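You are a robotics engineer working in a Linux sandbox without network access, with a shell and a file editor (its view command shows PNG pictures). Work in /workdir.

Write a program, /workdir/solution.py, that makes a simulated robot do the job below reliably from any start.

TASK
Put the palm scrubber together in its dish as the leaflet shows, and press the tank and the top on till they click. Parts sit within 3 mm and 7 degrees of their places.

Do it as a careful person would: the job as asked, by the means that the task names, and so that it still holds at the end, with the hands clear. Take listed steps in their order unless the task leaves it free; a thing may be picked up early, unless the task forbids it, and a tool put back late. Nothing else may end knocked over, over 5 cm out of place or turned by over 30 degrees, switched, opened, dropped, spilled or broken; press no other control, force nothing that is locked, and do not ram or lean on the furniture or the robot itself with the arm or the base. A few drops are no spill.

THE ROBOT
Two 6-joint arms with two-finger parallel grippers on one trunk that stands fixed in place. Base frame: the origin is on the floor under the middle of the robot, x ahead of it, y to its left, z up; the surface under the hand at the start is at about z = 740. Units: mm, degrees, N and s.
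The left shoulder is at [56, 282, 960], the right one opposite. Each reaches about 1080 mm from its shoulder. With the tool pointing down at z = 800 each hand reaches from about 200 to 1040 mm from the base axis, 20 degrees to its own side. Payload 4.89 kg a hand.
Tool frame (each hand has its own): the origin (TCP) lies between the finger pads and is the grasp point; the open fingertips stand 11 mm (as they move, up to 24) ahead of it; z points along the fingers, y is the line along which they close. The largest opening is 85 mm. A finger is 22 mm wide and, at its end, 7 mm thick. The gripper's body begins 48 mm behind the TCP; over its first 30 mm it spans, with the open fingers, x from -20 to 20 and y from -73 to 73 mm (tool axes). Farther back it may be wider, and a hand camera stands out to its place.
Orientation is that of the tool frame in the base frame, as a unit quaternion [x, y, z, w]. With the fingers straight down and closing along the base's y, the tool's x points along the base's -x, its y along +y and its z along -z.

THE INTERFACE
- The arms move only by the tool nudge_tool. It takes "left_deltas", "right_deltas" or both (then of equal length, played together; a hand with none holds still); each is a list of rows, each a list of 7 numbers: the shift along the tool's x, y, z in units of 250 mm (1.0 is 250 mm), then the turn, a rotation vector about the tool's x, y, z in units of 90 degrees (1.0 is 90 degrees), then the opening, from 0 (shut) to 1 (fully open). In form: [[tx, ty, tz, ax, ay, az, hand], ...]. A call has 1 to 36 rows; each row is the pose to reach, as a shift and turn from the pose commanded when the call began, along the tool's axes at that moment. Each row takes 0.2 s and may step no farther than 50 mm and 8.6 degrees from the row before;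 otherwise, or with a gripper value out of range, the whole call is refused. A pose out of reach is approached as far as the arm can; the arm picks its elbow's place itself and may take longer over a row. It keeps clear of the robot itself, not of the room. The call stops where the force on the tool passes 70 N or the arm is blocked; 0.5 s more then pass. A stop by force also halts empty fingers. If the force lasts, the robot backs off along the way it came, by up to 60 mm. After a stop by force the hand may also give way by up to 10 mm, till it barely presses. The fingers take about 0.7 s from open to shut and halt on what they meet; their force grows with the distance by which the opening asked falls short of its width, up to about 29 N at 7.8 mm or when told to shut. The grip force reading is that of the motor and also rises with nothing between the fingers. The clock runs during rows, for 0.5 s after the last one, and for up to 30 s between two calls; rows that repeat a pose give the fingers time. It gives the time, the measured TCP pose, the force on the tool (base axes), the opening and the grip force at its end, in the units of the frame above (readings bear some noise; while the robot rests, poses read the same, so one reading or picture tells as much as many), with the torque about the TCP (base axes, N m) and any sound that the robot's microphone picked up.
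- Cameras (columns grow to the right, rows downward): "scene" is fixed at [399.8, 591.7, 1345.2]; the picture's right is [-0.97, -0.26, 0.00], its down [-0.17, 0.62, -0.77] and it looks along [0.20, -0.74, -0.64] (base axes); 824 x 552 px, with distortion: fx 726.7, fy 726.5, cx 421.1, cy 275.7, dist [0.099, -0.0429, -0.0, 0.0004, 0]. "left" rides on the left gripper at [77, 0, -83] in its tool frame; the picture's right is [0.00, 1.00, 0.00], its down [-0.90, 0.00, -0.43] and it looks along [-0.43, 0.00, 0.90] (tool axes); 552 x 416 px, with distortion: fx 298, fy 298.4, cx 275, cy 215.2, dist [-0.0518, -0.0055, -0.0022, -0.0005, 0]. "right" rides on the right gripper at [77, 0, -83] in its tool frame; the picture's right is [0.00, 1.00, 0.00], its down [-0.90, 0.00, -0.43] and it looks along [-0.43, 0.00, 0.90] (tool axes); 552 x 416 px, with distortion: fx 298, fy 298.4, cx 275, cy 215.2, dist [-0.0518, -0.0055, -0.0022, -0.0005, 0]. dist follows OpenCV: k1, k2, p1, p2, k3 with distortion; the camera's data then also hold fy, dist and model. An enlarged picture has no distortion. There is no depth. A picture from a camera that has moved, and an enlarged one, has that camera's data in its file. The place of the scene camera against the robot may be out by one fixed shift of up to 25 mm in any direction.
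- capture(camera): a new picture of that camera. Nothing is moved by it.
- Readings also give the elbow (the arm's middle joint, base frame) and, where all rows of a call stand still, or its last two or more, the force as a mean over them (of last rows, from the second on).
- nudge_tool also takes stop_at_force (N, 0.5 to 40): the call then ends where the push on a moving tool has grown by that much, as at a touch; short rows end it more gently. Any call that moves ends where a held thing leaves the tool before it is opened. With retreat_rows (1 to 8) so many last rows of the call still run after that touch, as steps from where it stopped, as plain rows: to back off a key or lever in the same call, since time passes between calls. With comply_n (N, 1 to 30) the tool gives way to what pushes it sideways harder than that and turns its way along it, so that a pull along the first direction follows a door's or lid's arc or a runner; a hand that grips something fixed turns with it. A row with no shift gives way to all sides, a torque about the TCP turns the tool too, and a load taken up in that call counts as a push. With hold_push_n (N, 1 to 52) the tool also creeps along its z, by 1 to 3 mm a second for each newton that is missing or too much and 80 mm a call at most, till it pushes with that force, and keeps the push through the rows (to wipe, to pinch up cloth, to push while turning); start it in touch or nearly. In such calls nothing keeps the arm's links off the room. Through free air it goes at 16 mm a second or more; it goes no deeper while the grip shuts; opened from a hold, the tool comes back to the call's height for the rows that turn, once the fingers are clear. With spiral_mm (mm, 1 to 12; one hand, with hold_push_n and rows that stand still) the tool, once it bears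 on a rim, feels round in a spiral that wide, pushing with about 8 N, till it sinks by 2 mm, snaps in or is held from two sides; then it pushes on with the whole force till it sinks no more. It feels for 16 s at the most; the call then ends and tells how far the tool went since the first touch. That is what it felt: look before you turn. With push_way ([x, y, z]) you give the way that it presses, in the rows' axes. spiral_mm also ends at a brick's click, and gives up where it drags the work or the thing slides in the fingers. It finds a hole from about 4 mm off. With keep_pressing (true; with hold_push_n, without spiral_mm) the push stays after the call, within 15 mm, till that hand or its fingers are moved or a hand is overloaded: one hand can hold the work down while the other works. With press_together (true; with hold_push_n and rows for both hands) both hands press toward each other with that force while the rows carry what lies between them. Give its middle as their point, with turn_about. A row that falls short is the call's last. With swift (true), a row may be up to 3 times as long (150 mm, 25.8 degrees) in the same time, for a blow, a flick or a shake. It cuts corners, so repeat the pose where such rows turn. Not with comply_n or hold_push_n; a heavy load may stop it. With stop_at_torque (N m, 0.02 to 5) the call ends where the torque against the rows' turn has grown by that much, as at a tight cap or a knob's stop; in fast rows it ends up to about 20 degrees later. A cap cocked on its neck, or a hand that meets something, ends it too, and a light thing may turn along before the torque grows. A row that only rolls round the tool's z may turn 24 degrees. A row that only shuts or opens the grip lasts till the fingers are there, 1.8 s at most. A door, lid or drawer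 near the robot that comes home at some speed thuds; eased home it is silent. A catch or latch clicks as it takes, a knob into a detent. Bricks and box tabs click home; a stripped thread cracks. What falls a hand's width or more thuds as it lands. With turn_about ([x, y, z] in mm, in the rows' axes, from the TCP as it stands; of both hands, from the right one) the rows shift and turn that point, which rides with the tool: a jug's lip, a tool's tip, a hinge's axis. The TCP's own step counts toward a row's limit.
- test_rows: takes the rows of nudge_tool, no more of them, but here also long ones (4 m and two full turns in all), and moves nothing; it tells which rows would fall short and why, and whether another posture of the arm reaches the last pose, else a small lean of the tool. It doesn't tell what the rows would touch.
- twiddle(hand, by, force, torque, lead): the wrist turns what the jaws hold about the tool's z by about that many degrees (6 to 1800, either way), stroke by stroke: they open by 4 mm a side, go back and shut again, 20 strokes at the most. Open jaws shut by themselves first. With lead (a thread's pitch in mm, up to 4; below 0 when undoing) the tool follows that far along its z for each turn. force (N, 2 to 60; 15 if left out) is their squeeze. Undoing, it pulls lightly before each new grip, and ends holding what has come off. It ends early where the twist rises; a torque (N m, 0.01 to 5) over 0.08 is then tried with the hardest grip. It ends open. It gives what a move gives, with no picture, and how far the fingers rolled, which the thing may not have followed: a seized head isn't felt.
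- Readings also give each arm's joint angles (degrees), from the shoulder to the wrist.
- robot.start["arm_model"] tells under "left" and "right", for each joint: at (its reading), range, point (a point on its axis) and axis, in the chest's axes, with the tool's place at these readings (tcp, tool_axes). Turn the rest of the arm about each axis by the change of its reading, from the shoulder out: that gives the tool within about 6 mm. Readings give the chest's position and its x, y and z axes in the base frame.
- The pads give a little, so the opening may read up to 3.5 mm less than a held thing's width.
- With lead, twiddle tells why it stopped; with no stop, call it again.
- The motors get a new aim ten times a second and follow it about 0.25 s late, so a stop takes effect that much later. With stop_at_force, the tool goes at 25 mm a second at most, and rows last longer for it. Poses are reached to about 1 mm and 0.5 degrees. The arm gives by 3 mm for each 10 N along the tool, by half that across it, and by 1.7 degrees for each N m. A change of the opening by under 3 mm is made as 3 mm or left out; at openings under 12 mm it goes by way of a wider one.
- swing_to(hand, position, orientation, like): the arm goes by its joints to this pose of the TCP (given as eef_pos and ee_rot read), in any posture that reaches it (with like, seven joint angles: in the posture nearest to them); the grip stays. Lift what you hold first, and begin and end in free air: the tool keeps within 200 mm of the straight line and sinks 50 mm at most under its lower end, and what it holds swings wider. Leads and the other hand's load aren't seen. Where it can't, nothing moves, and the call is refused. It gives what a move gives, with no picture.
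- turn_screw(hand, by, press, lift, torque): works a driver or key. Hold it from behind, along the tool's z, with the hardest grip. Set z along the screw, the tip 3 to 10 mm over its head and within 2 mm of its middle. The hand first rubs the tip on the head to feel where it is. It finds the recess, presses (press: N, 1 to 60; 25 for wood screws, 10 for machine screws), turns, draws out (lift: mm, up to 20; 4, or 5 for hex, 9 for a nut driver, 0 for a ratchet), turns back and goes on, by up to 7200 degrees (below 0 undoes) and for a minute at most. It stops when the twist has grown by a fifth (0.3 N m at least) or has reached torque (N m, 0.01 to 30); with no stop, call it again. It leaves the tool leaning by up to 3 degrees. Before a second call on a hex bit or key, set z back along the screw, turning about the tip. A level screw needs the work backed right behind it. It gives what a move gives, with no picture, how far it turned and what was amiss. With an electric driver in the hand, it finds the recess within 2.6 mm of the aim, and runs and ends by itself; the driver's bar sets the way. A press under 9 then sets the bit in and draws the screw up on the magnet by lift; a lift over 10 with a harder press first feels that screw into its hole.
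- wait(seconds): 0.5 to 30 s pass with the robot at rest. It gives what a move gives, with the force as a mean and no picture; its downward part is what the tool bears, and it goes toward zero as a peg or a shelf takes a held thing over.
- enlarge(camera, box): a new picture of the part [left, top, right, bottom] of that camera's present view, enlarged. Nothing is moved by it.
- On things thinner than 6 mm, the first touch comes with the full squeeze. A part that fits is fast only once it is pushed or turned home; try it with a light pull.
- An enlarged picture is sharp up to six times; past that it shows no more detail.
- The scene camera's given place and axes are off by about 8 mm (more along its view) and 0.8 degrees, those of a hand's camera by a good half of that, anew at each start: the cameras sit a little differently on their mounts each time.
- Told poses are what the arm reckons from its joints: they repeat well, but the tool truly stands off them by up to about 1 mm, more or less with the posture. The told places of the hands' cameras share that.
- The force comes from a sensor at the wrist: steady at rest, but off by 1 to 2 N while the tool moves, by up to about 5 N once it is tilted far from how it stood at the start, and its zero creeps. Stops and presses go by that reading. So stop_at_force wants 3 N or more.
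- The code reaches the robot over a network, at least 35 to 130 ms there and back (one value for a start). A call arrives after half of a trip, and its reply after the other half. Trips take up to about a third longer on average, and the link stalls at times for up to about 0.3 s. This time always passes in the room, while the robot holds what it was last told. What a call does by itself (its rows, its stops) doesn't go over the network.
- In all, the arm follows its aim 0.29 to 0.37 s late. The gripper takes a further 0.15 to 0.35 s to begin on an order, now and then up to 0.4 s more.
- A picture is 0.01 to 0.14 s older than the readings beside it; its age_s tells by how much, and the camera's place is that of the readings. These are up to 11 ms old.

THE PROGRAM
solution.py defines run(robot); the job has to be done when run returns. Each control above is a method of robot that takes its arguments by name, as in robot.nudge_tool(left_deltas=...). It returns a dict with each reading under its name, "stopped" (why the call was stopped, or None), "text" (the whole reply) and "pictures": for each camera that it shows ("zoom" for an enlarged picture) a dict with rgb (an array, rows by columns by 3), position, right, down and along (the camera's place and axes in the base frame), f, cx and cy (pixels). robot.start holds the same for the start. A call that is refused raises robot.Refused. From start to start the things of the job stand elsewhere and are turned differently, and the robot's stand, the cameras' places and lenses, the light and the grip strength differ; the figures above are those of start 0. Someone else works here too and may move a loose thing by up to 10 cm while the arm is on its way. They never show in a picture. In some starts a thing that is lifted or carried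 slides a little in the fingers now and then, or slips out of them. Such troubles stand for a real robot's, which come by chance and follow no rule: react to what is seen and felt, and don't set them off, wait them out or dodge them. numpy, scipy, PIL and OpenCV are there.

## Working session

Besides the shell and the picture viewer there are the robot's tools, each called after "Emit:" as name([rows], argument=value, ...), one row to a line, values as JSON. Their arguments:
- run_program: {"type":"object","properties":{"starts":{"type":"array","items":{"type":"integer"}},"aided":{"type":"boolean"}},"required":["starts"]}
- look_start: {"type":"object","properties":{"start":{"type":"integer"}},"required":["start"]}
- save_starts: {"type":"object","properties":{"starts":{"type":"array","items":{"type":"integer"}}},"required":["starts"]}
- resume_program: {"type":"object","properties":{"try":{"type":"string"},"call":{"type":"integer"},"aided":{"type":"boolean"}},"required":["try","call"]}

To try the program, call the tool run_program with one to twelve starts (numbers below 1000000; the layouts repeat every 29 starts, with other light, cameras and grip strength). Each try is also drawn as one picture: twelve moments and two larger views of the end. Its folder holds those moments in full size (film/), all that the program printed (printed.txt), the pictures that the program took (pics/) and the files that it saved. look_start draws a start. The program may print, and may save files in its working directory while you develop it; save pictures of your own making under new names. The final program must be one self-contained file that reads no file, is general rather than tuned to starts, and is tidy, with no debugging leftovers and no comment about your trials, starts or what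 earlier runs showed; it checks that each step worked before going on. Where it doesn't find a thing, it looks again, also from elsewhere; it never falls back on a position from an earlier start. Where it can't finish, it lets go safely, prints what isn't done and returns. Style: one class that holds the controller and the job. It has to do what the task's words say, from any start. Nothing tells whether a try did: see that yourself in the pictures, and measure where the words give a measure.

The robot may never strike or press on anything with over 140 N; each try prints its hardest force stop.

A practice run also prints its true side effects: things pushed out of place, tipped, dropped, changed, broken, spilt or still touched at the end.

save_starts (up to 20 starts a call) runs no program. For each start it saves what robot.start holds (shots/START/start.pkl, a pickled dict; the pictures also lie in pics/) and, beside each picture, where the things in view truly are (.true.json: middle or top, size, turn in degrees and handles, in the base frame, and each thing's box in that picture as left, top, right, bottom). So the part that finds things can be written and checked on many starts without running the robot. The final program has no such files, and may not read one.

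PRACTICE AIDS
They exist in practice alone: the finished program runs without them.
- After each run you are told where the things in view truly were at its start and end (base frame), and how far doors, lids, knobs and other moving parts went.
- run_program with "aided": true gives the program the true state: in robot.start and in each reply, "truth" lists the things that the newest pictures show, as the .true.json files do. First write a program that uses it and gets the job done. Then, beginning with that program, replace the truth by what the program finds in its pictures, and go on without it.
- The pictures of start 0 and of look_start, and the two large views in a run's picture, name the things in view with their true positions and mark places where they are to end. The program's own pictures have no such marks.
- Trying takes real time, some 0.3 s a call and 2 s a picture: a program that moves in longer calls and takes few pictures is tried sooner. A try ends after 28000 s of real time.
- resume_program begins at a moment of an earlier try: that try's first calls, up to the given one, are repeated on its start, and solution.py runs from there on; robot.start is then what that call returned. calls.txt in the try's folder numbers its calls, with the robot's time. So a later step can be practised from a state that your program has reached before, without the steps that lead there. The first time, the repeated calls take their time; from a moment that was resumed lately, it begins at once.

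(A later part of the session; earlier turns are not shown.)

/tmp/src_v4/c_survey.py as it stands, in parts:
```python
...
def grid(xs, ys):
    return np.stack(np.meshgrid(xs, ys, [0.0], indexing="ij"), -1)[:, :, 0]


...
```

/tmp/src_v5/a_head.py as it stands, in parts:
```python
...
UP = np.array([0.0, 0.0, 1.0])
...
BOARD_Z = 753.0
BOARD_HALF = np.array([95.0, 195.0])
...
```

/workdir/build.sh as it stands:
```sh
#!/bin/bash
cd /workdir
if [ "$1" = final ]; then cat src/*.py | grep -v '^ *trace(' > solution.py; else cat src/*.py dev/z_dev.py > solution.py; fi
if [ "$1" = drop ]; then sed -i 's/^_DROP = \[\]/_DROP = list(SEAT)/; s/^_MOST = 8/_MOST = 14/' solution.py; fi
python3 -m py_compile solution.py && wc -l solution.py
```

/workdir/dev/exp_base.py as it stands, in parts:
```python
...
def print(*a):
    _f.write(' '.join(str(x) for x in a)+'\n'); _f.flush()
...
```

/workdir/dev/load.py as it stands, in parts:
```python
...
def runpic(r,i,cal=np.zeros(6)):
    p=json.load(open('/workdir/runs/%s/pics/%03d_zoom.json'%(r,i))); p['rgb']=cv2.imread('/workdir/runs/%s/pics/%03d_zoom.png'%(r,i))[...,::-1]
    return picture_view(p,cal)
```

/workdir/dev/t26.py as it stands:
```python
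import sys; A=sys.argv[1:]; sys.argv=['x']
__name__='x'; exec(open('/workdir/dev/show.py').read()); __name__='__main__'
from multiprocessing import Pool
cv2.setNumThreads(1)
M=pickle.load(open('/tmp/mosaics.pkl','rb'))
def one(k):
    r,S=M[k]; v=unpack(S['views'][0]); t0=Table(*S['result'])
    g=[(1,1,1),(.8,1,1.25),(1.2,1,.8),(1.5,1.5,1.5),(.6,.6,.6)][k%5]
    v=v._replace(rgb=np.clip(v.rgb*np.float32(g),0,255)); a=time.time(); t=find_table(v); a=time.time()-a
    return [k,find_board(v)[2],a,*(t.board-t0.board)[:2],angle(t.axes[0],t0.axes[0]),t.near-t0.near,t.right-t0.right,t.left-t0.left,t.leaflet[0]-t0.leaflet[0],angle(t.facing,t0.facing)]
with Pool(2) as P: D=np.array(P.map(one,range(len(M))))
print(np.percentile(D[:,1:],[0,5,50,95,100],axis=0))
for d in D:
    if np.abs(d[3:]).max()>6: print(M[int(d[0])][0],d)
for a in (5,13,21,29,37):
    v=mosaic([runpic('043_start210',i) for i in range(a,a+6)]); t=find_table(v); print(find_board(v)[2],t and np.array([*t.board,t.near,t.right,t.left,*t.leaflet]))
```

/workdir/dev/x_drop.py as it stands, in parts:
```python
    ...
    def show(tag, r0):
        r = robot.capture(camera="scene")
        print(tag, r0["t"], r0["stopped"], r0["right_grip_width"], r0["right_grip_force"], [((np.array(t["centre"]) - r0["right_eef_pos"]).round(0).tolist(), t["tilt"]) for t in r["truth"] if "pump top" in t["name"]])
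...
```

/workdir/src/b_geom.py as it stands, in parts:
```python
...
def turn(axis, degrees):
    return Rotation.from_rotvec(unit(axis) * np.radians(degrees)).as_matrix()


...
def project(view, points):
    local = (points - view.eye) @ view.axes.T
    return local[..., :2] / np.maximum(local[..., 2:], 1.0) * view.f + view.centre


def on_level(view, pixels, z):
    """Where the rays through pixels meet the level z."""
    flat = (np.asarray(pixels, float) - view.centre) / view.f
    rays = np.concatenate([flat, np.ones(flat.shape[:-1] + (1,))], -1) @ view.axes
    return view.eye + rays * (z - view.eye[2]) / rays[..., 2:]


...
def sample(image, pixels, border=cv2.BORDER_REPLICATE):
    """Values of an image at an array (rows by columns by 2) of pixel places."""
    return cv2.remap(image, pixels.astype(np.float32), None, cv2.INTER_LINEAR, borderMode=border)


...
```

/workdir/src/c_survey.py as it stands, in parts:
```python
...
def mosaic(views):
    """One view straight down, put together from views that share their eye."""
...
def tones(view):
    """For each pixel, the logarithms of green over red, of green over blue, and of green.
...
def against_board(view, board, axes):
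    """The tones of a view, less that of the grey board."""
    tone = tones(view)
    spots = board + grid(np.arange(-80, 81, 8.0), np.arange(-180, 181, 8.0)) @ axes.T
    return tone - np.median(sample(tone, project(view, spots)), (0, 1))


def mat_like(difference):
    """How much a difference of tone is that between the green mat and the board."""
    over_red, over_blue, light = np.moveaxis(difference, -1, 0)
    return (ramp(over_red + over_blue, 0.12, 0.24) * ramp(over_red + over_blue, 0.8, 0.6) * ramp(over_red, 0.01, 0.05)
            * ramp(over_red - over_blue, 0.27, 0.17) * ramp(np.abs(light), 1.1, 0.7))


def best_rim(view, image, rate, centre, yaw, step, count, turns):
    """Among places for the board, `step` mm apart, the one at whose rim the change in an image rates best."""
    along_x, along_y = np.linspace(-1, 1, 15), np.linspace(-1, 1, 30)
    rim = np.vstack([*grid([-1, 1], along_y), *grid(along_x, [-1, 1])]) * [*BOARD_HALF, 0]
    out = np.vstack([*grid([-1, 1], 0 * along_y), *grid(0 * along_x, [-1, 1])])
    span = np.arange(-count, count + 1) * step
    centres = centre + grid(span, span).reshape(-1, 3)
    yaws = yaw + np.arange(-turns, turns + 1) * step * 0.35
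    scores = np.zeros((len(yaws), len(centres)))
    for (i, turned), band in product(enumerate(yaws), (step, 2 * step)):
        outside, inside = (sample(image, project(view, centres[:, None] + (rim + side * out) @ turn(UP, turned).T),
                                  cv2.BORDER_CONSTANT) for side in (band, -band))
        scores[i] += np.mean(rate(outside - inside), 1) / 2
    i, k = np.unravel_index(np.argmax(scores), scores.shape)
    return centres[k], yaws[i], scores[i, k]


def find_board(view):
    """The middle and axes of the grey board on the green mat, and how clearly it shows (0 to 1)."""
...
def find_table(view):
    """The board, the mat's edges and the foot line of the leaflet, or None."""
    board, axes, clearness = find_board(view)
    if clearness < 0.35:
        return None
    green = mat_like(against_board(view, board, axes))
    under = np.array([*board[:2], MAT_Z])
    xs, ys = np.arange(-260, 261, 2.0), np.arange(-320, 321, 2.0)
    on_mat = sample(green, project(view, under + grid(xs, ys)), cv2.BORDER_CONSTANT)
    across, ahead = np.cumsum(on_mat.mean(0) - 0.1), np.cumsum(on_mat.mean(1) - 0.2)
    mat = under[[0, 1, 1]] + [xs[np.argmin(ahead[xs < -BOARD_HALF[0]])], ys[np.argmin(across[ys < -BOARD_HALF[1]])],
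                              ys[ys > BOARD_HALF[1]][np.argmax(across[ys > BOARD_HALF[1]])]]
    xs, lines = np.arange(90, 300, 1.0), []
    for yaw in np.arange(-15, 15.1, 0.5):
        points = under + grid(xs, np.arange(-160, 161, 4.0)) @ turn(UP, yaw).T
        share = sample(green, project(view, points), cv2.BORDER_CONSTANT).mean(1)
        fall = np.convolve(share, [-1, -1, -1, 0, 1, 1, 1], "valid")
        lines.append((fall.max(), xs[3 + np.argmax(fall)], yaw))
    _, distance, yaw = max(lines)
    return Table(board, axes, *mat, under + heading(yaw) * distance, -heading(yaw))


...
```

```bash
cd /workdir && sed -n 401,900p src/e_job.py; cat dev/z_dev.py
```

```text
        trace("socket", socket, share, pose.foot - expected.foot, angle(pose.axis, UP), error(socket, pose))
        if share > SURE[socket] * 0.85:
            self.poses[socket] = pose
            self.place_stack(self.seat("dish", socket))
        return share > SURE[socket] * 0.85

    # ------------------------------------------------------------ handling

    def pick(self, name, grasp):
        way, pose = grasp.tool.axes[:, 2], self.poses[name]
        ahead = (middle(name, pose) - grasp.tool.place) @ way - tip_ahead(grasp.opening)
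        back = depth_below_middle(name, pose.axis @ frame(way)) - ahead + 8
        self.travel(shifted(grasp.tool, -way * back), grasp.opening)
        for goal in (grasp.tool, None):
            view = self.look(middle(name, pose), RADIUS[name] * 1.3 + 10)
            seen, share = fit(name, pose, [view], self.hiding(name), (pose, np.eye(3), [0.5] * 3, [1] * 3))
            trace("still there", name, share, seen.foot - pose.foot)
            if share < SURE[name] * 0.7 or np.linalg.norm(middle(name, seen) - middle(name, pose)) > 3:
                raise Setback("it has moved")
            if goal and self.feel(goal) > 2:
                raise Setback("something is in the fingers' way")
        self.set_fingers(0)
        trace("grip", name, self.width(), (self.tool().place - grasp.tool.place) @ grasp.tool.axes, self.force())
        if abs(self.width() - GRIP_WIDTH[name]) > 3.5:
            self.set_fingers(grasp.opening)
            raise Setback("the fingers did not close on it")
        held = to_tool(self.tool(), pose)
        self.held = Pose(held.foot * [1, 0, 1] + grasp.held.foot * [0, 1, 0], unit(held.axis * [1, 0, 1]))
        self.load, self.plumb = name, UP @ grasp.tool.axes

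    def release(self, spare=12.0):
        """Opens the fingers a little and draws them back along themselves."""
        name, self.load = self.load, None
        self.poses[name] = from_tool(self.tool(), self.held)
        self.set_fingers(self.width() + spare)
        self.back_off()

    def back_off(self):
        here = self.aim[self.hand]
        self.move(shifted(here, unit(UP - here.axes[:, 2]) * 40), 12)

    def set_down(self, near):
        """Puts the load on a free spot of the board."""
        name = self.load
        tool = stopover(self.hand, name, self.held, near, self.table, self.others())
        if not tool:
            raise Setback("there is no room to set it down")
        goal = from_tool(tool, self.held)
        self.carry(shifted(tool, UP * 18))
        self.sight_load()
        tool = self.tool_for(goal)
        self.feel(shifted(tool, UP * 5))
        self.feel(shifted(tool, UP * -3), 3.5, 1.5)
        trace("set down", name, self.tool().place - tool.place, self.force())
        self.release()

    def tool_for(self, goal):
        """The tool pose, turned as little as can be, at which the load has the pose `goal`."""
        axes = self.aim[self.hand].axes
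        axes = swing(axes @ self.held.axis, goal.axis) @ axes
        return Tool(goal.foot - axes @ self.held.foot, axes)

    def fetch(self, name):
        """Takes a part up. Tells whether it can go straight to its seat; if not, it has been set down more handily."""
        pose, things = self.poses[name], self.others(name)
        for purpose in ("mount",) if name == "seal" else ("mount", "stand", "lay"):
            direct = purpose == "mount" and self.reaches(self.hand, "dish")
            near = self.poses["dish"].foot * [0.9, 0, 1] if purpose == "mount" else pose.foot
            for grasp in grasps(self.hand, name, pose, purpose, self.table, things):
                if direct or stopover(self.hand, name, grasp.held, near, self.table, things):
                    trace("grasp", name, purpose, self.hand, grasp.held, grasp.opening, "roll", roll(self.hand, grasp.tool), grasp.tool.axes[:, 2], clearance(self.hand, grasp.tool, grasp.opening, self.table, things))
                    self.pick(name, grasp)
                    if not direct:
                        self.set_down(near)
                    return direct
        raise Setback("the fingers cannot get at it")

    def insert(self, name):
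        """Carries the load to its seat, lowers it home and lets go."""
        things = self.others(*self.stack)
        _, tool = best_tool(self.hand, self.held, self.seat(name), GRIP_WIDTH[name] + 12, self.table, things)
        if not tool:
            raise Setback("the hand cannot get at its seat")
        over = max(highest(other, self.poses[other]) for other in self.stack) - self.seat(name).foot[2]
        aside = -unit(tool.axes[:, 0] * [1, 1, 0]) * (RADIUS[name] + 20)
        self.carry(shifted(tool, UP * max(over + 16, 50) + aside))
        if not self.sight_socket(name):
            self.dish_measured = False
            self.survey(["dish"])
            raise Setback("the dish has moved")
        if not self.sight_load() and self.regrips < 2:
            self.regrips += 1
            raise Setback("it has slid in the fingers")
        seat = self.seat(name)
        home = self.tool_for(seat)
        self.move(shifted(home, seat.axis * (over + 6)), 15)
        if not self.lower(name, home, seat.axis):
            self.move(shifted(home, seat.axis * (over + 6)), 10)
            raise Setback("it does not go in")
        if name in CLICKING and name not in self.clicked:
            self.move(self.aim[self.hand], rest=8, hold_push_n=30)
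        self.release(3.6 if name == "seal" else 10)

    def lower(self, name, home, axis):
        """Feels the load into its socket, trying all round the expected place. Tells whether it went in.

        The fingers cannot follow the valve, the seal and the spring all the way; these slide the rest by themselves.
        """
        tips = np.array([[x, 0, tip_ahead(self.width())] for x in (-11, 11)])
        end = max(LEDGE[name] - np.min((tips - self.held.foot * [1, 0, 1]) @ self.held.axis), 0)
        aim, force = end if name in SMALL else end - 2, 4 if name == "seal" else 6
        around = [far * heading(a + skew) for far, skew in ((1.4, 0), (2.5, 30)) for a in range(0, 360, 60)]
        for offset in [np.zeros(3), *around]:
            above = shifted(home, offset + axis * (TRAVEL[name] + 2.5))
            self.move(above, 6)
            self.feel(shifted(home, offset + axis * aim), force, 2.5)
            trace("lower", name, "offset", offset, "at", self.tool().place - home.place, "short", (self.tool().place - home.place) @ axis - end)
            if (self.tool().place - home.place) @ axis < end + 2.5:
                return True
            self.move(above, 6)
        return False

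    def press(self, name):
        """Pushes a part that has entered its socket down with the fingertips."""
        opening = {"head": 16, "valve": 0, "seal": 37, "tank": 20, "spring": 6, "top": 0}[name]
        seat = self.seat(name)
        under = Pose(np.array([0, 0, tip_ahead(opening) + HEIGHT[name]]), -UP)
        _, home = best_tool(self.hand, under, seat, opening, self.table, self.others(name, *self.stack))
        if not home:
            raise Setback("the hand cannot get at its seat")
        lean = np.cross(seat.axis, self.poses[name].axis)
        if np.linalg.norm(lean) > 0.04:
            home = Tool(home.place, frame(-seat.axis, lean * np.sign(lean @ home.axes[:, 0])))
        self.travel(shifted(home, seat.axis * 28), opening)
        self.feel(shifted(home, seat.axis * -2), 8, 2.5)
        trace("press", name, self.tool().place - home.place, self.force())
        if name in CLICKING:
            self.move(self.aim[self.hand], rest=8, hold_push_n=32)
        self.back_off()

    def steady_dish(self):
        """Draws the dish onto the board if it leans or hangs over the edge so far that it could tip."""
        for _ in range(2):
            self.locate("dish")
            start = np.array([*middle("dish", self.poses["dish"])[:2], BOARD_Z])
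            level = angle(self.poses["dish"].axis, UP) < 3
            if level and not -RADIUS["dish"] < board_margin(self.table, start) < 20:
                return
            moves = np.array([heading(a) * far for far in range(0, 41, 4) for a in range(0, 360, 15)])
            things = self.others("dish")
            room = np.min([off_things(self.table, things, start + moves * t + UP * 5) for t in (0.5, 1)], 0)
            gain = np.minimum(board_margin(self.table, start + moves), 30) - np.linalg.norm(moves, axis=1) / 10
            barred = (room < RADIUS["dish"] + 6) | (np.linalg.norm(self.dish_drawn + moves, axis=1) > 41)
            shift = moves[np.argmax(gain - 100 * barred)]
            trace("dish", board_margin(self.table, start), shift)
            if not shift.any():
                return
            axes = min((frame(-UP, v) for v in (shift, -shift)), key=lambda a: abs(roll(self.hand, Tool(start, a))))
            inside = Tool(start + UP * (15 + tip_ahead(0)), axes)
            self.travel(inside, 0)
            self.dish_drawn += shift
            self.feel(shifted(inside, shift + unit(shift) * 14.7), 12, 4)
            self.move(shifted(self.aim[self.hand], unit(shift) * -8), 5)
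            self.back_off()
            self.place_stack(Pose(start + shift, UP))

    # ------------------------------------------------------------ the order of work

    def prepare(self):
        """Finds the dish and the parts, and sees to it that the dish stands firmly."""
        if not self.survey(["dish"]):
            raise Setback("it is not to be seen")
        self.use(self.hand_for("dish"))
        self.survey(SEAT)
        self.steady_dish()

    def misplacement(self, name):
        """How far a part is from its seat: sideways, upward, and in tilt."""
        seat, pose = self.seat(name), self.poses[name]
        gap = middle(name, pose) - middle(name, seat)
        return np.linalg.norm(np.cross(gap, seat.axis)), gap @ seat.axis, angle(pose.axis, seat.axis)

    def advance(self, name):
        """Looks at a part and does the next thing that it needs. Tells whether it was already in place."""
        if name == "dish":
            self.prepare()
            return True
        self.locate(name)
        if not self.dish_measured:
            self.locate("dish")
            return False
        aside, above, tilt = self.misplacement(name)
        trace("state", name, aside, above, tilt, self.clicked)
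        pressed_home = name not in CLICKING or name in self.clicked or self.presses == 2
        if aside < 3 and -3.5 < above < 2.3 and tilt < 6 and pressed_home:
            self.stack.append(name)
            self.place_stack(self.poses["dish"])
            return True
        if aside < 4 and -3.5 < above < TRAVEL[name] + 2 and tilt < 25 and self.presses < 2:
            self.presses += 1
            self.press(name)
        elif self.fetch(name):
            self.presses = 0
            self.insert(name)
        return False

    def mount(self, name):
        """Works at a part till it is seen in its place, beginning afresh after each setback."""
        self.working_on, self.presses, self.regrips = name, 0, 0
        setbacks = []
        for _ in range(14):
            try:
                if setbacks:
                    self.back_off()
                if self.load:
                    self.set_down(self.tool().place)
                if self.advance(name):
                    return
                setbacks = []
            except self.troubles as trouble:
                setbacks.append(str(trouble))
                trace("SETBACK", name, trouble)
                if setbacks.count(setbacks[-1]) == 4:
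                    break
        raise Setback(f"{name}: {setbacks[-1] if setbacks else 'it does not sit right'}")

    def clear_hands(self):
        """Sets down what is still held, on a free spot or else where it is, and takes the hand away."""
        with suppress(*self.troubles):
            if self.load:
                self.set_down(self.tool().place)
        with suppress(*self.troubles):
            if self.load:
                self.feel(shifted(self.tool(), UP * (MAT_Z - self.bottom(self.tool()))))
                self.release()
        with suppress(*self.troubles):
            self.park()

    def run(self):
        try:
            self.find_work()
            for name in SEAT:
                self.mount(name)
            print("The scrubber is put together.")
        except self.troubles as trouble:
            print(f"Not done ({trouble}). Still to be mounted:", ", ".join(n for n in SEAT if n not in self.stack))
        for name in CLICKING:
            if name in self.stack and name not in self.clicked:
                print(f"The {name} was pressed home, but no click was heard.")
        self.clear_hands()


def run(robot):
    ScrubberJob(robot).run()


# ======== development only
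import pickle, traceback
np.set_printoptions(precision=2, suppress=True, linewidth=200)
_DROP = []; _JOB = []; _rng = np.random.default_rng()
_MOST = 8; _out = open("out.txt", "w"); _T = {}; _S = []; _now = [0, 0]
def trace(*a):
    def f(x):
        if isinstance(x, (float, np.floating)): return "%.2f" % x
        if isinstance(x, tuple): return "(" + " ".join(map(f, x)) + ")"
        return str(x)
    if a[0] == "SETBACK":
        _now.append(1)
        if len(_now) > 2 + _MOST: _out.write("ABORT %s\n" % (a,)); raise KeyError("abort")
    _out.write("%5.0f c%d s%d " % (_now[0], _now[1], len(_S) - 1) + " ".join(map(f, a)) + "\n"); _out.flush()
def error(name, pose):
    t = [t for k, t in _T.items() if k.endswith(name)]
    if not t: return "at %s tilt %.1f" % (middle(name, pose).round(1), angle(pose.axis, UP))
    return "ERR %s tilt %.1f/%d at %s" % ((middle(name, pose) - t[0]["centre"]).round(1), angle(pose.axis, UP), t[0]["tilt"], t[0]["centre"])
ScrubberJob.force = lambda self: np.array(self.readings[self.hand + '_force'], float)
class _Robot:
    def __init__(s, r):
        s.r = r; s.start = r.start; s.Refused = r.Refused
        if any(h not in r.start["pictures"] for h in SIDE):
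            s.start = dict(r.wait(seconds=0.5), pictures={h: r.capture(camera=h)["pictures"][h] for h in SIDE})
    def __getattr__(s, k):
        def call(**kw):
            job = _JOB and _JOB[0]
            key = job and job.hand + "_deltas"
            if k == "nudge_tool" and job and job.load in _DROP and len(kw) == 1 and len(kw[key]) >= 4 and _rng.random() < 0.4:
                _DROP.remove(job.load); j = _rng.integers(0, len(kw[key]) - 1)
                for row in kw[key][j:]: row[6] = (job.width() + 14) / 85
                r = s.r.nudge_tool(**kw); trace("INJECTED DROP", job.load, j, len(kw[key]), r[job.hand + "_eef_pos"]); _now[1] += 2
                return dict(s.r.nudge_tool(**{key: [[0] * 7]}), stopped="left the tool")
            r = getattr(s.r, k)(**kw); _now[1] += 1
            _now[0] = r.get("t", _now[0])
            _T.update({t["name"]: t for t in r.get("truth", [])})
            odd = [l[:150] for l in r["text"].split("\n") if "heard" in l or "short" in l or "commanded" in l and "force on the tool chan" not in l]
            if odd: trace("   >", odd)
            return r
        return call
_search, _fit, _depth = search, fit, [0]
def _pack(v): return dict(v._asdict(), rgb=cv2.imencode(".png", np.clip(v.rgb, 0, 255).astype(np.uint8))[1], gradient=None, tool=v.tool and tuple(v.tool))
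def _plain(x): return [_plain(y) for y in x] if isinstance(x, (list, tuple)) else x
def search(name, poses, views, reach, others=(), prior=None):
    _depth[0] += 1; r = _search(name, poses, views, reach, others, prior); _depth[0] -= 1
    _S.append(dict(name=name, poses=_plain(poses), views=[_pack(v) for v in views], reach=reach, others=_plain(others), prior=_plain(prior), result=_plain(r), T=dict(_T)))
    return r
def fit(name, pose, views, others=(), prior=None):
    r = _fit(name, pose, views, others, prior)
    if not _depth[0]: _S.append(dict(name=name, poses=_plain([pose]), views=[_pack(v) for v in views], reach=0, others=_plain(others), prior=_plain(prior), result=_plain(r), T=dict(_T)))
    return r
_find_table = find_table
def find_table(view):
    t = _find_table(view)
    _S.append(dict(name="table", views=[_pack(view)], result=_plain(t), T=dict(_T))); trace("table", t and (t.board, t.near, t.right, t.left, t.leaflet))
    return t
def run(robot):
    try: _JOB.append(ScrubberJob(_Robot(robot))); _JOB[0].run()
    except Exception: trace(traceback.format_exc()); print(traceback.format_exc()[-600:])
    pickle.dump(_S, open("fits.pkl", "wb"))
```

```bash
cd /workdir && for b in 4.0 5.0 6.0 8.0; do sed -i -E "s/\(0\.8, 4, 3\), \([0-9.]+, 0, 0\)/(0.8, 4, 3), ($b, 0, 0)/" src/c_survey.py; ./build.sh >/dev/null; echo "band $b"; python3 dev/t26.py 2>&1 | awk 'NR<=5 || /^0\./'; done
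```

```text
band 4.0
[[  0.54   2.66  -0.9   -4.8    0.   -18.   -14.    -2.    -1.     0.  ]
 [  0.57   2.75  -0.5   -3.64   0.    -1.7   -1.01  -1.2   -0.8    0.  ]
 [  0.77   3.04   0.     0.     0.     0.     0.     0.     0.     0.  ]
 [  0.89   3.24   0.62   0.85   0.28   1.02   0.8    1.2    0.82   0.5 ]
 [  0.98   3.33   3.2    6.6    0.31   2.     2.     2.     1.3    1.  ]]
0.49594396352767944 [ 613.8   -93.8   753.    501.8  -303.8   126.2   858.67 -117.38  741.  ]
0.4653036296367645 [ 613.8  -101.5   753.    501.8  -307.5   118.5   856.68 -124.89  741.  ]
0.4386616349220276 [ 612.9   -88.    753.    500.9  -284.    132.    859.66  -98.77  741.  ]
0.33941616117954254 None
0.4496322572231293 [ 608.3  -94.6  753.   496.3 -302.6  125.4  721.3  -94.6  741. ]
band 5.0
[[  0.55   1.94  -0.9   -4.8    0.   -18.   -14.    -2.    -1.     0.  ]
 [  0.64   2.2   -0.5   -3.64   0.    -1.7   -1.01  -1.2   -0.8    0.  ]
 [  0.78   2.43   0.     0.     0.     0.     0.     0.     0.     0.  ]
 [  0.88   2.93   0.62   0.85   0.28   1.02   0.8    1.2    0.82   0.5 ]
 [  0.98   3.06   3.2    6.6    0.31   2.     2.     2.     1.3    1.  ]]
0.5366509407758713 [ 613.8   -93.8   753.    501.8  -303.8   126.2   858.67 -117.38  741.  ]
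0.44830191135406494 [ 613.8  -101.5   753.    501.8  -307.5   118.5   856.68 -124.89  741.  ]
0.4523065537214279 [ 612.9   -88.    753.    500.9  -284.    132.    859.66  -98.77  741.  ]
0.33244070410728455 None
0.4388718158006668 [ 608.3  -94.6  753.   496.3 -302.6  125.4  721.3  -94.6  741. ]
band 6.0
Still running in the background as job /tmp/bash_jobs.1000/10ec397b70f0 (pid 8975).
```

```bash
cd /workdir && kill -- -$(cat /tmp/bash_jobs.1000/10ec397b70f0/pid); sed -i -E "s/\(0\.8, 4, 3\), \([0-9.]+, 0, 0\)/(0.8, 4, 3), (5.0, 0, 0)/" src/c_survey.py; ./build.sh; cat > dev/t27.py <<'E'
import sys; A=sys.argv[1:]; sys.argv=['x']
__name__='x'; exec(open('/workdir/dev/show.py').read()); __name__='__main__'
ims=[]
for a in (5,29):
    v=mosaic([runpic('043_start210',i) for i in range(a,a+6)]); b,ax,c=find_board(v)
    d=against_board(v,b,ax); g=mat_like(d)
    for nm,pts in dict(near=grid([-100.],np.linspace(-190,190,30)),far=grid([100.],np.linspace(-190,190,30)),l=grid(np.linspace(-90,90,15),[201.]),r=grid(np.linspace(-90,90,15),[-201.])).items():
        px=project(v,b+pts@ax.T); print(a,nm,np.median(sample(d,px).reshape(-1,3),0),sample(g,px).mean())
    im=np.ascontiguousarray(np.hstack([np.clip(v.rgb,0,255),np.dstack([g*255]*3)]).astype(np.uint8))
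    q=project(v,b+np.array([[-95,-195,0],[95,-195,0],[95,195,0],[-95,195,0]])@ax.T)
    for o in (0,1360): cv2.polylines(im,[(q+[o,0]).astype(np.int32)],True,(255,0,0),2)
    ims.append(im)
cv2.imwrite('pics/m.png',cv2.resize(np.vstack(ims),None,fx=.5,fy=.5,interpolation=cv2.INTER_AREA)[...,::-1])
E
python3 dev/t27.py
```

```text
1554 solution.py
5 near [0.14 0.22 0.1 ] 1.0
5 far [0.13 0.21 0.27] 0.8288378
5 l [0.16 0.21 0.2 ] 1.0
5 r [-0.02  0.18  0.04] 0.3990878
29 near [ 0.21  0.14 -0.41] 1.0
29 far [-0.01  0.    0.03] 0.0
29 l [ 0.   -0.    0.02] 0.22831292
29 r [-0.05  0.05  0.06] 0.0
```

View /workdir/pics/m.png

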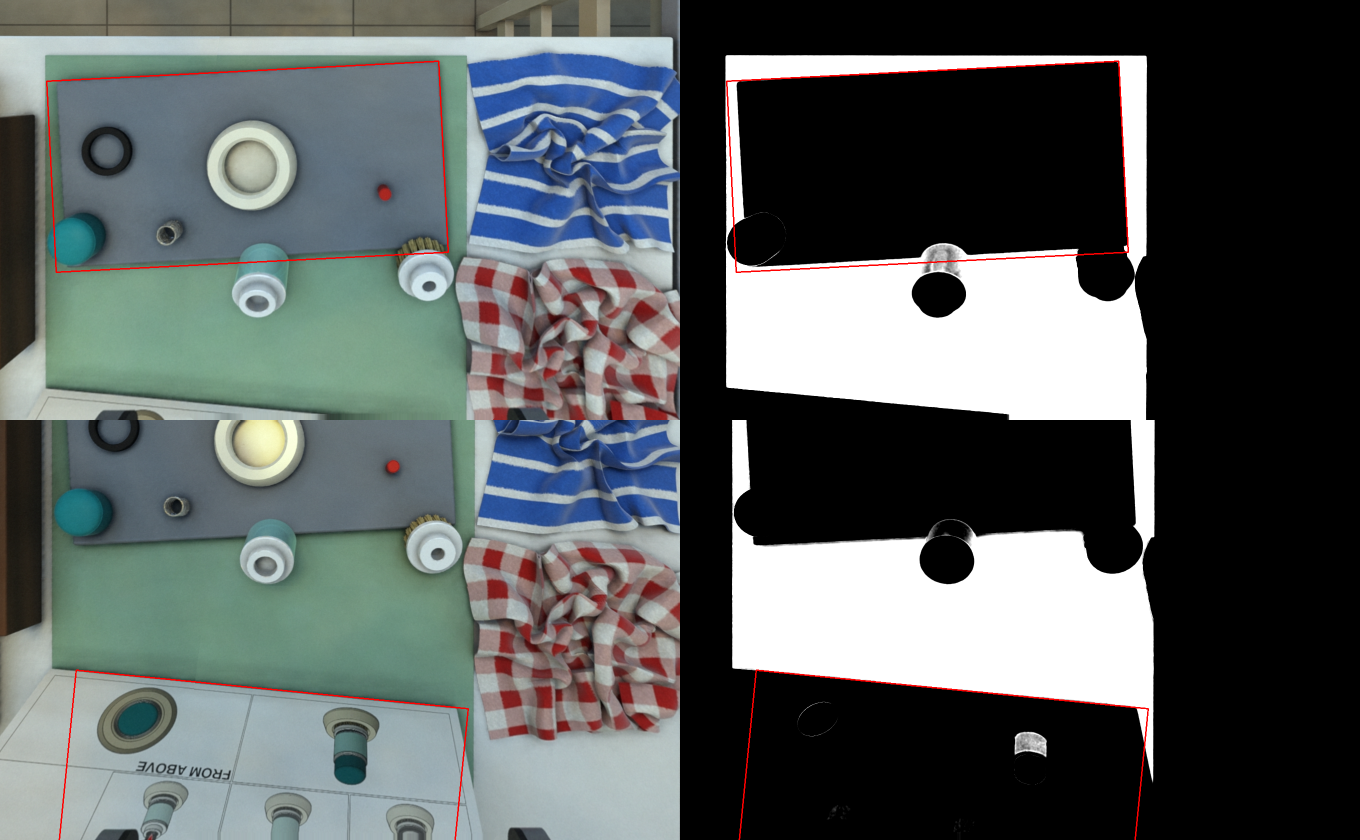

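```bash
cd /workdir && cat dev/ed.py && cat > /tmp/e.py <<'E'
exec(open('dev/ed.py').read())
import re
s=open('src/c_survey.py').read()
a=s.index('def best_rim'); b=s.index('def find_table')
s=s[:a]+'''def best_rim(view, image, rate, centres, yaws, band):
    """Of some middles and turns for the board, those for which the change in an image across its rim rates best."""
    along_x, along_y = np.linspace(-1, 1, 15), np.linspace(-1, 1, 30)
    rim = np.vstack([*grid([-1, 1], along_y), *grid(along_x, [-1, 1])]) * [*BOARD_HALF, 0]
    out = np.vstack([*grid([-1, 1], 0 * along_y), *grid(0 * along_x, [-1, 1])])
    scores = np.zeros((len(yaws), len(centres)))
    for (i, yaw), reach in product(enumerate(yaws), (band, 2 * band)):
        outside, inside = (sample(image, project(view, centres[:, None] + (rim + side * out) @ turn(UP, yaw).T),
                                  cv2.BORDER_CONSTANT) for side in (reach, -reach))
        scores[i] += np.mean(rate(outside - inside), 1) / 2
    i, k = np.unravel_index(np.argmax(scores), scores.shape)
    return centres[k], yaws[i], scores[i, k]


def find_board(view):
    """The middle and axes of the grey board on the green mat, and how clearly it shows (0 to 1).

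    Its height is searched too, which makes up for a camera that is not yet calibrated.
    """
    span = np.arange(-320, 321, 8.0)
    anywhere = grid(650 + span, span).reshape(-1, 3) + UP * BOARD_Z
    centre, yaw, _ = best_rim(view, tones(view), mat_like, anywhere, np.linspace(-22, 22, 17), 8.0)
    green = mat_like(against_board(view, centre, turn(UP, yaw)))
    shifts, turns = np.array(list(product(range(-4, 5), range(-4, 5), (-2, 0, 2)))), np.linspace(-1, 1, 7)
    for step, band in ((5.0, 5.0), (2.5, 2.5), (1.5, 1.5), (0.8, 0.8), (0.0, 4.0)):
        centre, yaw, clearness = best_rim(view, green, np.positive, centre + step * shifts, yaw + step * turns, band)
    return on_level(view, project(view, centre), BOARD_Z), turn(UP, yaw), clearness


'''+s[b:]
s=s.replace('clearness < 0.35','clearness < 0.43')
open('src/c_survey.py','w').write(s)
E
python3 /tmp/e.py && ./build.sh && time python3 dev/t26.py; python3 - <<'E'
import json,glob
S=set()
for f in glob.glob('/workdir/shots/*/pics/*scene.true.json'):
    for t in (lambda d: d if isinstance(d,list) else d.get('things',d))(json.load(open(f))):
        if 'board' in t['name']: S.add(tuple(t['size']))
print(S)
E
```

```text
def sub(f,a,b,n=1):
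    p='/workdir/src/'+{'a':'a_head','b':'b_geom','c':'c_survey','d':'d_plan','e':'e_job'}[f]+'.py'; s=open(p).read()
    assert s.count(a)>=1, 'missing: '+a
    assert n==0 or s.count(a)==n, 'count %d: '%s.count(a)+a
    open(p,'w').write(s.replace(a,b))
def span(f,a,b,new):
    p='/workdir/src/'+{'a':'a_head','b':'b_geom','c':'c_survey','d':'d_plan','e':'e_job'}[f]+'.py'; s=open(p).read()
    i=s.index(a); j=s.index(b,i+1) if b else len(s)
    open(p,'w').write(s[:i]+new+s[j:])
1557 solution.py
[[  0.67   2.67  -2.57  -4.94   0.   -19.19 -13.31  -1.9   -0.93   0.  ]
 [  0.74   2.77  -1.54  -3.23   0.    -1.73  -1.52  -1.25  -0.73   0.  ]
 [  0.81   3.12   0.06   0.09   0.06  -0.01  -0.06  -0.05   0.05   0.  ]
 [  0.9    4.29   1.58   3.23   0.28   1.5    1.26   1.42   0.59   0.27]
 [  0.96   6.     2.06   5.35   0.32   1.93   2.     2.14   0.72   1.  ]]
033_start102 [ 37.     0.84   2.92  -0.37   0.69   0.01 -10.37 -13.31   0.69  -0.37   0.  ]
041_start124 [ 62.     0.9    3.34  -1.19   3.1    0.12 -19.19  -0.9   -0.9   -0.19   0.  ]
0.8446313738822937 [ 610.81  -88.89  753.    500.81 -302.89  127.11  858.66 -112.76  741.  ]
0.8299922347068787 [ 610.26  -94.62  753.    500.26 -306.62  119.38  857.12 -118.39  741.  ]
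0.5175492465496063 [ 610.57  -82.07  753.    500.57 -278.07  131.93  859.22  -95.1   741.  ]
0.34318050742149353 None
0.767563134431839 [ 605.11  -89.11  753.    497.11 -303.11  126.89  721.11  -89.11  741.  ]
{(390.0, 190.0, 12.0)}
real	4m34.823s
user	7m6.809s
sys	0m37.597s
```

Emit:
run_program(starts=[210,214], aided=true)

```text
start 210: the program ran to its end; ended at 356 s after 218 calls; force stops 0; side effects: none; picture: runs/049_start210/film.png
truly, at the start (base frame, mm): scrubber dish middle [607.0, -82.0, 764.0], turned -87.0 degrees; bristle head middle [711.0, 91.0, 768.0], turned -172.0 degrees; soap valve middle [633.0, 50.0, 764.0], turned 111.0 degrees; tank seal middle [593.0, -228.0, 756.0], turned 58.0 degrees; pump spring middle [673.0, -163.0, 763.0], turned 28.0 degrees; soap tank middle [718.0, -70.0, 775.0], turned -61.0 degrees; pump top middle [678.0, -254.0, 768.0], turned 146.0 degrees; tray divider middle [675.0, -317.0, 766.0], turned 0.0 degrees; striped glass cloth middle [598.0, 255.0, 750.0], its own corners [[701.0, 356.0, 745.0], [540.0, 382.0, 741.0], [504.0, 141.0, 741.0], [692.0, 141.0, 743.0]], 55% lying open; cloth tray middle [705.0, -480.0, 760.0], turned -90.0 degrees; small grey board middle [607.0, -82.0, 747.0], turned -87.0 degrees; checked tea towel middle [807.0, 251.0, 754.0], its own corners [[854.0, 287.0, 748.0], [751.0, 364.0, 726.0], [705.0, 135.0, 748.0], [917.0, 157.0, 741.0]], 37% lying open
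truly, at the end (base frame, mm): scrubber dish middle [608.0, -82.0, 764.0], turned -87.0 degrees; bristle head middle [608.0, -81.0, 779.0], turned -143.0 degrees; soap valve middle [608.0, -81.0, 797.0], turned 94.0 degrees; tank seal middle [608.0, -81.0, 789.0], turned 71.0 degrees; pump spring middle [608.0, -81.0, 845.0], turned 31.0 degrees; soap tank middle [608.0, -81.0, 819.0], turned -61.0 degrees; pump top middle [608.0, -81.0, 850.0], turned 116.0 degrees; lemon curd jar middle [585.0, -710.0, 766.0], turned -90.0 degrees; cloth tray middle [705.0, -480.0, 760.0], turned -90.0 degrees; striped glass cloth middle [598.0, 255.0, 750.0], its own corners [[701.0, 356.0, 745.0], [540.0, 382.0, 741.0], [504.0, 141.0, 741.0], [692.0, 141.0, 743.0]], 55% lying open; tray divider middle [675.0, -317.0, 766.0], turned 0.0 degrees; plum jam jar middle [575.0, -805.0, 766.0], turned -90.0 degrees; shortbread box middle [705.0, -710.0, 756.0], turned 3.0 degrees
The scrubber is put together.

start 214: the program ran to its end; ended at 388 s after 247 calls; force stops 0; side effects: none; picture: runs/049_start214/film.png
truly, at the start (base frame, mm): scrubber dish middle [666.0, -144.0, 764.0], turned 60.0 degrees; bristle head middle [643.0, 126.0, 773.0], turned -95.0 degrees; soap valve middle [486.0, 69.0, 747.0], turned 86.0 degrees; tank seal middle [563.0, 125.0, 756.0], turned -93.0 degrees; pump spring middle [509.0, -48.0, 763.0], turned -38.0 degrees; soap tank middle [705.0, -33.0, 774.0], turned 163.0 degrees; pump top middle [493.0, -131.0, 768.0], turned 57.0 degrees; tray divider middle [575.0, -267.0, 766.0], turned 0.0 degrees; striped glass cloth middle [498.0, 305.0, 750.0], its own corners [[601.0, 406.0, 745.0], [440.0, 432.0,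 741.0], [404.0, 191.0, 741.0], [592.0, 191.0, 743.0]], 55% lying open; small grey board middle [591.0, -36.0, 747.0], turned -93.0 degrees; cloth tray middle [605.0, -430.0, 760.0], turned -90.0 degrees; checked tea towel middle [707.0, 301.0, 754.0], its own corners [[754.0, 337.0, 748.0], [651.0, 414.0, 726.0], [605.0, 185.0, 748.0], [817.0, 207.0, 741.0]], 37% lying open
truly, at the end (base frame, mm): scrubber dish middle [654.0, -143.0, 764.0], turned 58.0 degrees; bristle head middle [655.0, -143.0, 779.0], turned -110.0 degrees; soap valve middle [655.0, -143.0, 797.0], turned 67.0 degrees; tank seal middle [655.0, -143.0, 789.0], turned -110.0 degrees; pump spring middle [654.0, -143.0, 845.0], turned -58.0 degrees; soap tank middle [655.0, -143.0, 819.0], turned 164.0 degrees; pump top middle [655.0, -143.0, 850.0], turned 57.0 degrees; lemon curd jar middle [485.0, -660.0, 766.0], turned -90.0 degrees; cloth tray middle [605.0, -430.0, 760.0], turned -90.0 degrees; striped glass cloth middle [498.0, 305.0, 750.0], its own corners [[601.0, 406.0, 745.0], [440.0, 432.0, 741.0], [404.0, 191.0, 741.0], [592.0, 191.0, 743.0]], 55% lying open; shortbread box middle [605.0, -660.0, 756.0], turned 3.0 degrees; plum jam jar middle [475.0, -755.0, 766.0], turned -90.0 degrees; tray divider middle [575.0, -267.0, 766.0], turned 0.0 degrees; fudge box middle [590.0, -750.0, 755.0], turned -4.0 degrees; checked tea towel middle [707.0, 301.0, 754.0], its own corners [[754.0, 337.0, 748.0], [651.0, 414.0, 726.0], [605.0, 185.0, 748.0], [817.0, 207.0, 741.0]], 37% lying open
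The scrubber is put together.
```

```bash
cd /workdir && cat ev; ./ev 049_start214 | cut -c1-220 | head -60; ls runs | tail -20; cat runs/043_start214/calls.txt | sed -n 55,80p | cut -c1-200
```

```text
#!/bin/bash
# events of a run
grep -E "${2:-INJECT|SETB|state|grasp|press|left the}" /workdir/runs/$1/out.txt | sed -E 's/ +/ /g; s/\(\[.*\] 0.00\) //; s/ set\(\)//; s/ c[0-9]+ / /' | cut -c1-${3:-130}
 98 s52 state head 270.08 -6.35 0.00
 98 s52 grasp head mount right 67.50 roll 3.54 [ 0. 0. -1.] (22.55 23.64)
 126 s61 state head 0.84 -0.08 0.31
 132 s63 state valve 270.30 -50.14 90.00
 132 s63 grasp valve stand right 26.00 roll 46.30 [ 0.64 -0.05 -0.77] (1.37 53.42)
 140 s64 SETBACK valve it has moved
 176 s84 state valve 322.87 -50.14 90.00
 176 s84 grasp valve stand right 26.00 roll 49.62 [ 0.64 -0.01 -0.77] (1.37 72.24)
 205 s90 state valve 221.15 -33.49 0.00
 205 s90 grasp valve mount right 26.00 roll 2.69 [ 0. 0. -1.] (11.51 43.45)
 231 s100 state valve 0.96 0.44 0.00
 237 s101 state seal 283.48 -34.16 0.00
 237 s101 grasp seal mount right 18.50 roll 4.21 [-0.37 -0.21 -0.91] (1.08 36.89)
 264 s110 state seal 0.91 -0.06 0.33
 270 s111 state tank 121.92 -44.48 20.90
 270 s111 grasp tank mount right 63.50 roll 2.10 [-0.36 0.02 -0.93] (23.44 25.01)
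 301 s120 state tank 1.07 0.12 0.18 {'tank'}
 307 s121 state spring 172.61 -82.14 0.00 {'tank'}
 307 s121 grasp spring mount right 34.00 roll -3.57 [ 0. 0. -1.] (9.01 34.38)
 336 s131 state spring 0.78 -0.03 0.00 {'tank'}
 348 s132 state top 161.47 -82.47 0.00 {'tank'}
 348 s132 grasp top mount right 59.50 roll 3.91 [ 0. 0. -1.] (7.88 70.23)
 381 s141 state top 1.14 -0.35 0.27 {'top', 'tank'}
041_start122
041_start124
041_start125
041_start126
041_start140
042_start209
043_start210
043_start214
043_start215
043_start216
043_start217
043_start219
043_start220
043_start221
043_start222
043_start223
043_start224
043_start225
049_start210
049_start214
55 91.7 s enlarge
56 93.2 s nudge_tool
57 93.3 s enlarge
58 97.4 s nudge_tool
59 98.5 s nudge_tool
60 98.6 s enlarge
61 100.5 s nudge_tool
62 100.6 s enlarge
63 102.7 s nudge_tool
64 104.8 s nudge_tool
65 106.3 s nudge_tool
66 108.4 s nudge_tool
67 109.8 s nudge_tool
68 111.5 s nudge_tool
69 111.6 s enlarge
70 113.4 s nudge_tool
71 113.4 s enlarge
72 117.5 s nudge_tool
73 117.5 s enlarge
74 117.6 s enlarge
75 117.7 s enlarge
76 117.8 s enlarge
77 117.8 s enlarge
78 117.9 s enlarge
79 134.7 s nudge_tool
80 134.7 s enlarge
```

Emit:
resume_program(try="043_start214", call=71, aided=true)

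```text
start 214: the program ran to its end; ended at 568 s after 302 calls; force stops 0; side effects: none; picture: runs/050_start214/film.png
truly, at the start (base frame, mm): scrubber dish middle [666.0, -144.0, 764.0], turned 60.0 degrees; bristle head middle [643.0, 126.0, 773.0], turned -95.0 degrees; soap valve middle [486.0, 69.0, 747.0], turned 86.0 degrees; tank seal middle [563.0, 125.0, 756.0], turned -93.0 degrees; pump spring middle [509.0, -48.0, 763.0], turned -38.0 degrees; soap tank middle [705.0, -33.0, 774.0], turned 163.0 degrees; pump top middle [493.0, -131.0, 768.0], turned 57.0 degrees; tray divider middle [575.0, -267.0, 766.0], turned 0.0 degrees; striped glass cloth middle [498.0, 305.0, 750.0], its own corners [[601.0, 406.0, 745.0], [440.0, 432.0, 741.0], [404.0, 191.0, 741.0], [592.0, 191.0, 743.0]], 55% lying open; small grey board middle [591.0, -36.0, 747.0], turned -93.0 degrees; cloth tray middle [605.0, -430.0, 760.0], turned -90.0 degrees; checked tea towel middle [707.0, 301.0, 754.0], its own corners [[754.0, 337.0, 748.0], [651.0, 414.0, 726.0], [605.0, 185.0, 748.0], [817.0, 207.0, 741.0]], 37% lying open
truly, at the end (base frame, mm): scrubber dish middle [653.0, -143.0, 764.0], turned 59.0 degrees; bristle head middle [654.0, -143.0, 779.0], turned 114.0 degrees; tank seal middle [654.0, -144.0, 789.0], turned -110.0 degrees; soap tank middle [654.0, -143.0, 819.0], turned 164.0 degrees; pump top middle [654.0, -143.0, 850.0], turned 57.0 degrees; lemon curd jar middle [485.0, -660.0, 766.0], turned -90.0 degrees; cloth tray middle [605.0, -430.0, 760.0], turned -90.0 degrees; striped glass cloth middle [498.0, 305.0, 750.0], its own corners [[601.0, 406.0, 745.0], [440.0, 432.0, 741.0], [404.0, 191.0, 741.0], [592.0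, 191.0, 743.0]], 55% lying open; shortbread box middle [605.0, -660.0, 756.0], turned 3.0 degrees; plum jam jar middle [475.0, -755.0, 766.0], turned -90.0 degrees; tray divider middle [575.0, -267.0, 766.0], turned 0.0 degrees; fudge box middle [590.0, -750.0, 755.0], turned -4.0 degrees; checked tea towel middle [707.0, 301.0, 754.0], its own corners [[754.0, 337.0, 748.0], [651.0, 414.0, 726.0], [605.0, 185.0, 748.0], [817.0, 207.0, 741.0]], 37% lying open
The scrubber is put together.
```

```bash
cd /workdir && ./ev 050_start214 | cut -c1-220 | head -60
```

```text
 197 s52 state head 65.17 -10.71 86.59
 197 s52 grasp head lay right 67.50 roll -4.10 [-0.24 0.21 -0.95] (9.30 14.56)
 234 s58 state head 164.63 0.79 86.97
 234 s58 grasp head stand right 67.50 roll 29.86 [ 0.6 -0. -0.8] (17.97 44.82)
 265 s64 state head 158.45 -6.02 0.00
 265 s64 grasp head mount right 67.50 roll -3.03 [ 0. 0. -1.] (22.55 39.73)
 292 s73 state head 0.09 -0.08 0.16
 298 s75 state valve 270.01 -49.85 90.00
 298 s75 grasp valve stand right 26.00 roll 46.41 [ 0.64 -0.05 -0.77] (1.37 54.06)
 327 s81 state valve 232.17 -33.21 0.00
 327 s81 grasp valve mount right 26.00 roll 3.67 [ 0. 0. -1.] (11.51 30.58)
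 332 s82 SETBACK valve it has moved
 359 s101 state valve 131.41 -37.86 90.00
 359 s101 grasp valve stand right 26.00 roll -71.65 [ 0.27 -0.58 -0.77] (1.34 43.84)
 391 s107 state valve 117.64 -33.21 0.00
 391 s107 grasp valve mount right 26.00 roll -6.36 [ 0. 0. -1.] (11.51 44.13)
 415 s117 state valve 0.70 0.65 0.00
 421 s118 state seal 283.24 -33.47 0.00
 421 s118 grasp seal mount right 18.50 roll 4.21 [-0.37 -0.21 -0.91] (1.08 36.32)
 446 s127 state seal 0.76 -0.23 0.24
 452 s128 state tank 121.93 -44.65 20.83
 452 s128 grasp tank mount right 63.50 roll 2.11 [-0.36 0.02 -0.93] (22.74 25.97)
 483 s137 state tank 1.12 -0.15 0.16 {'tank'}
 490 s138 state spring 172.25 -81.46 0.00 {'tank'}
 490 s138 grasp spring mount right 34.00 roll -3.56 [ 0. 0. -1.] (9.01 34.51)
 519 s148 state spring 0.63 -0.67 0.00 {'tank'}
 528 s149 state top 160.86 -81.95 0.00 {'tank'}
 528 s149 grasp top mount right 59.50 roll 3.93 [ 0. 0. -1.] (7.88 71.27)
 560 s158 state top 1.29 -0.48 0.40 {'tank', 'top'}
```

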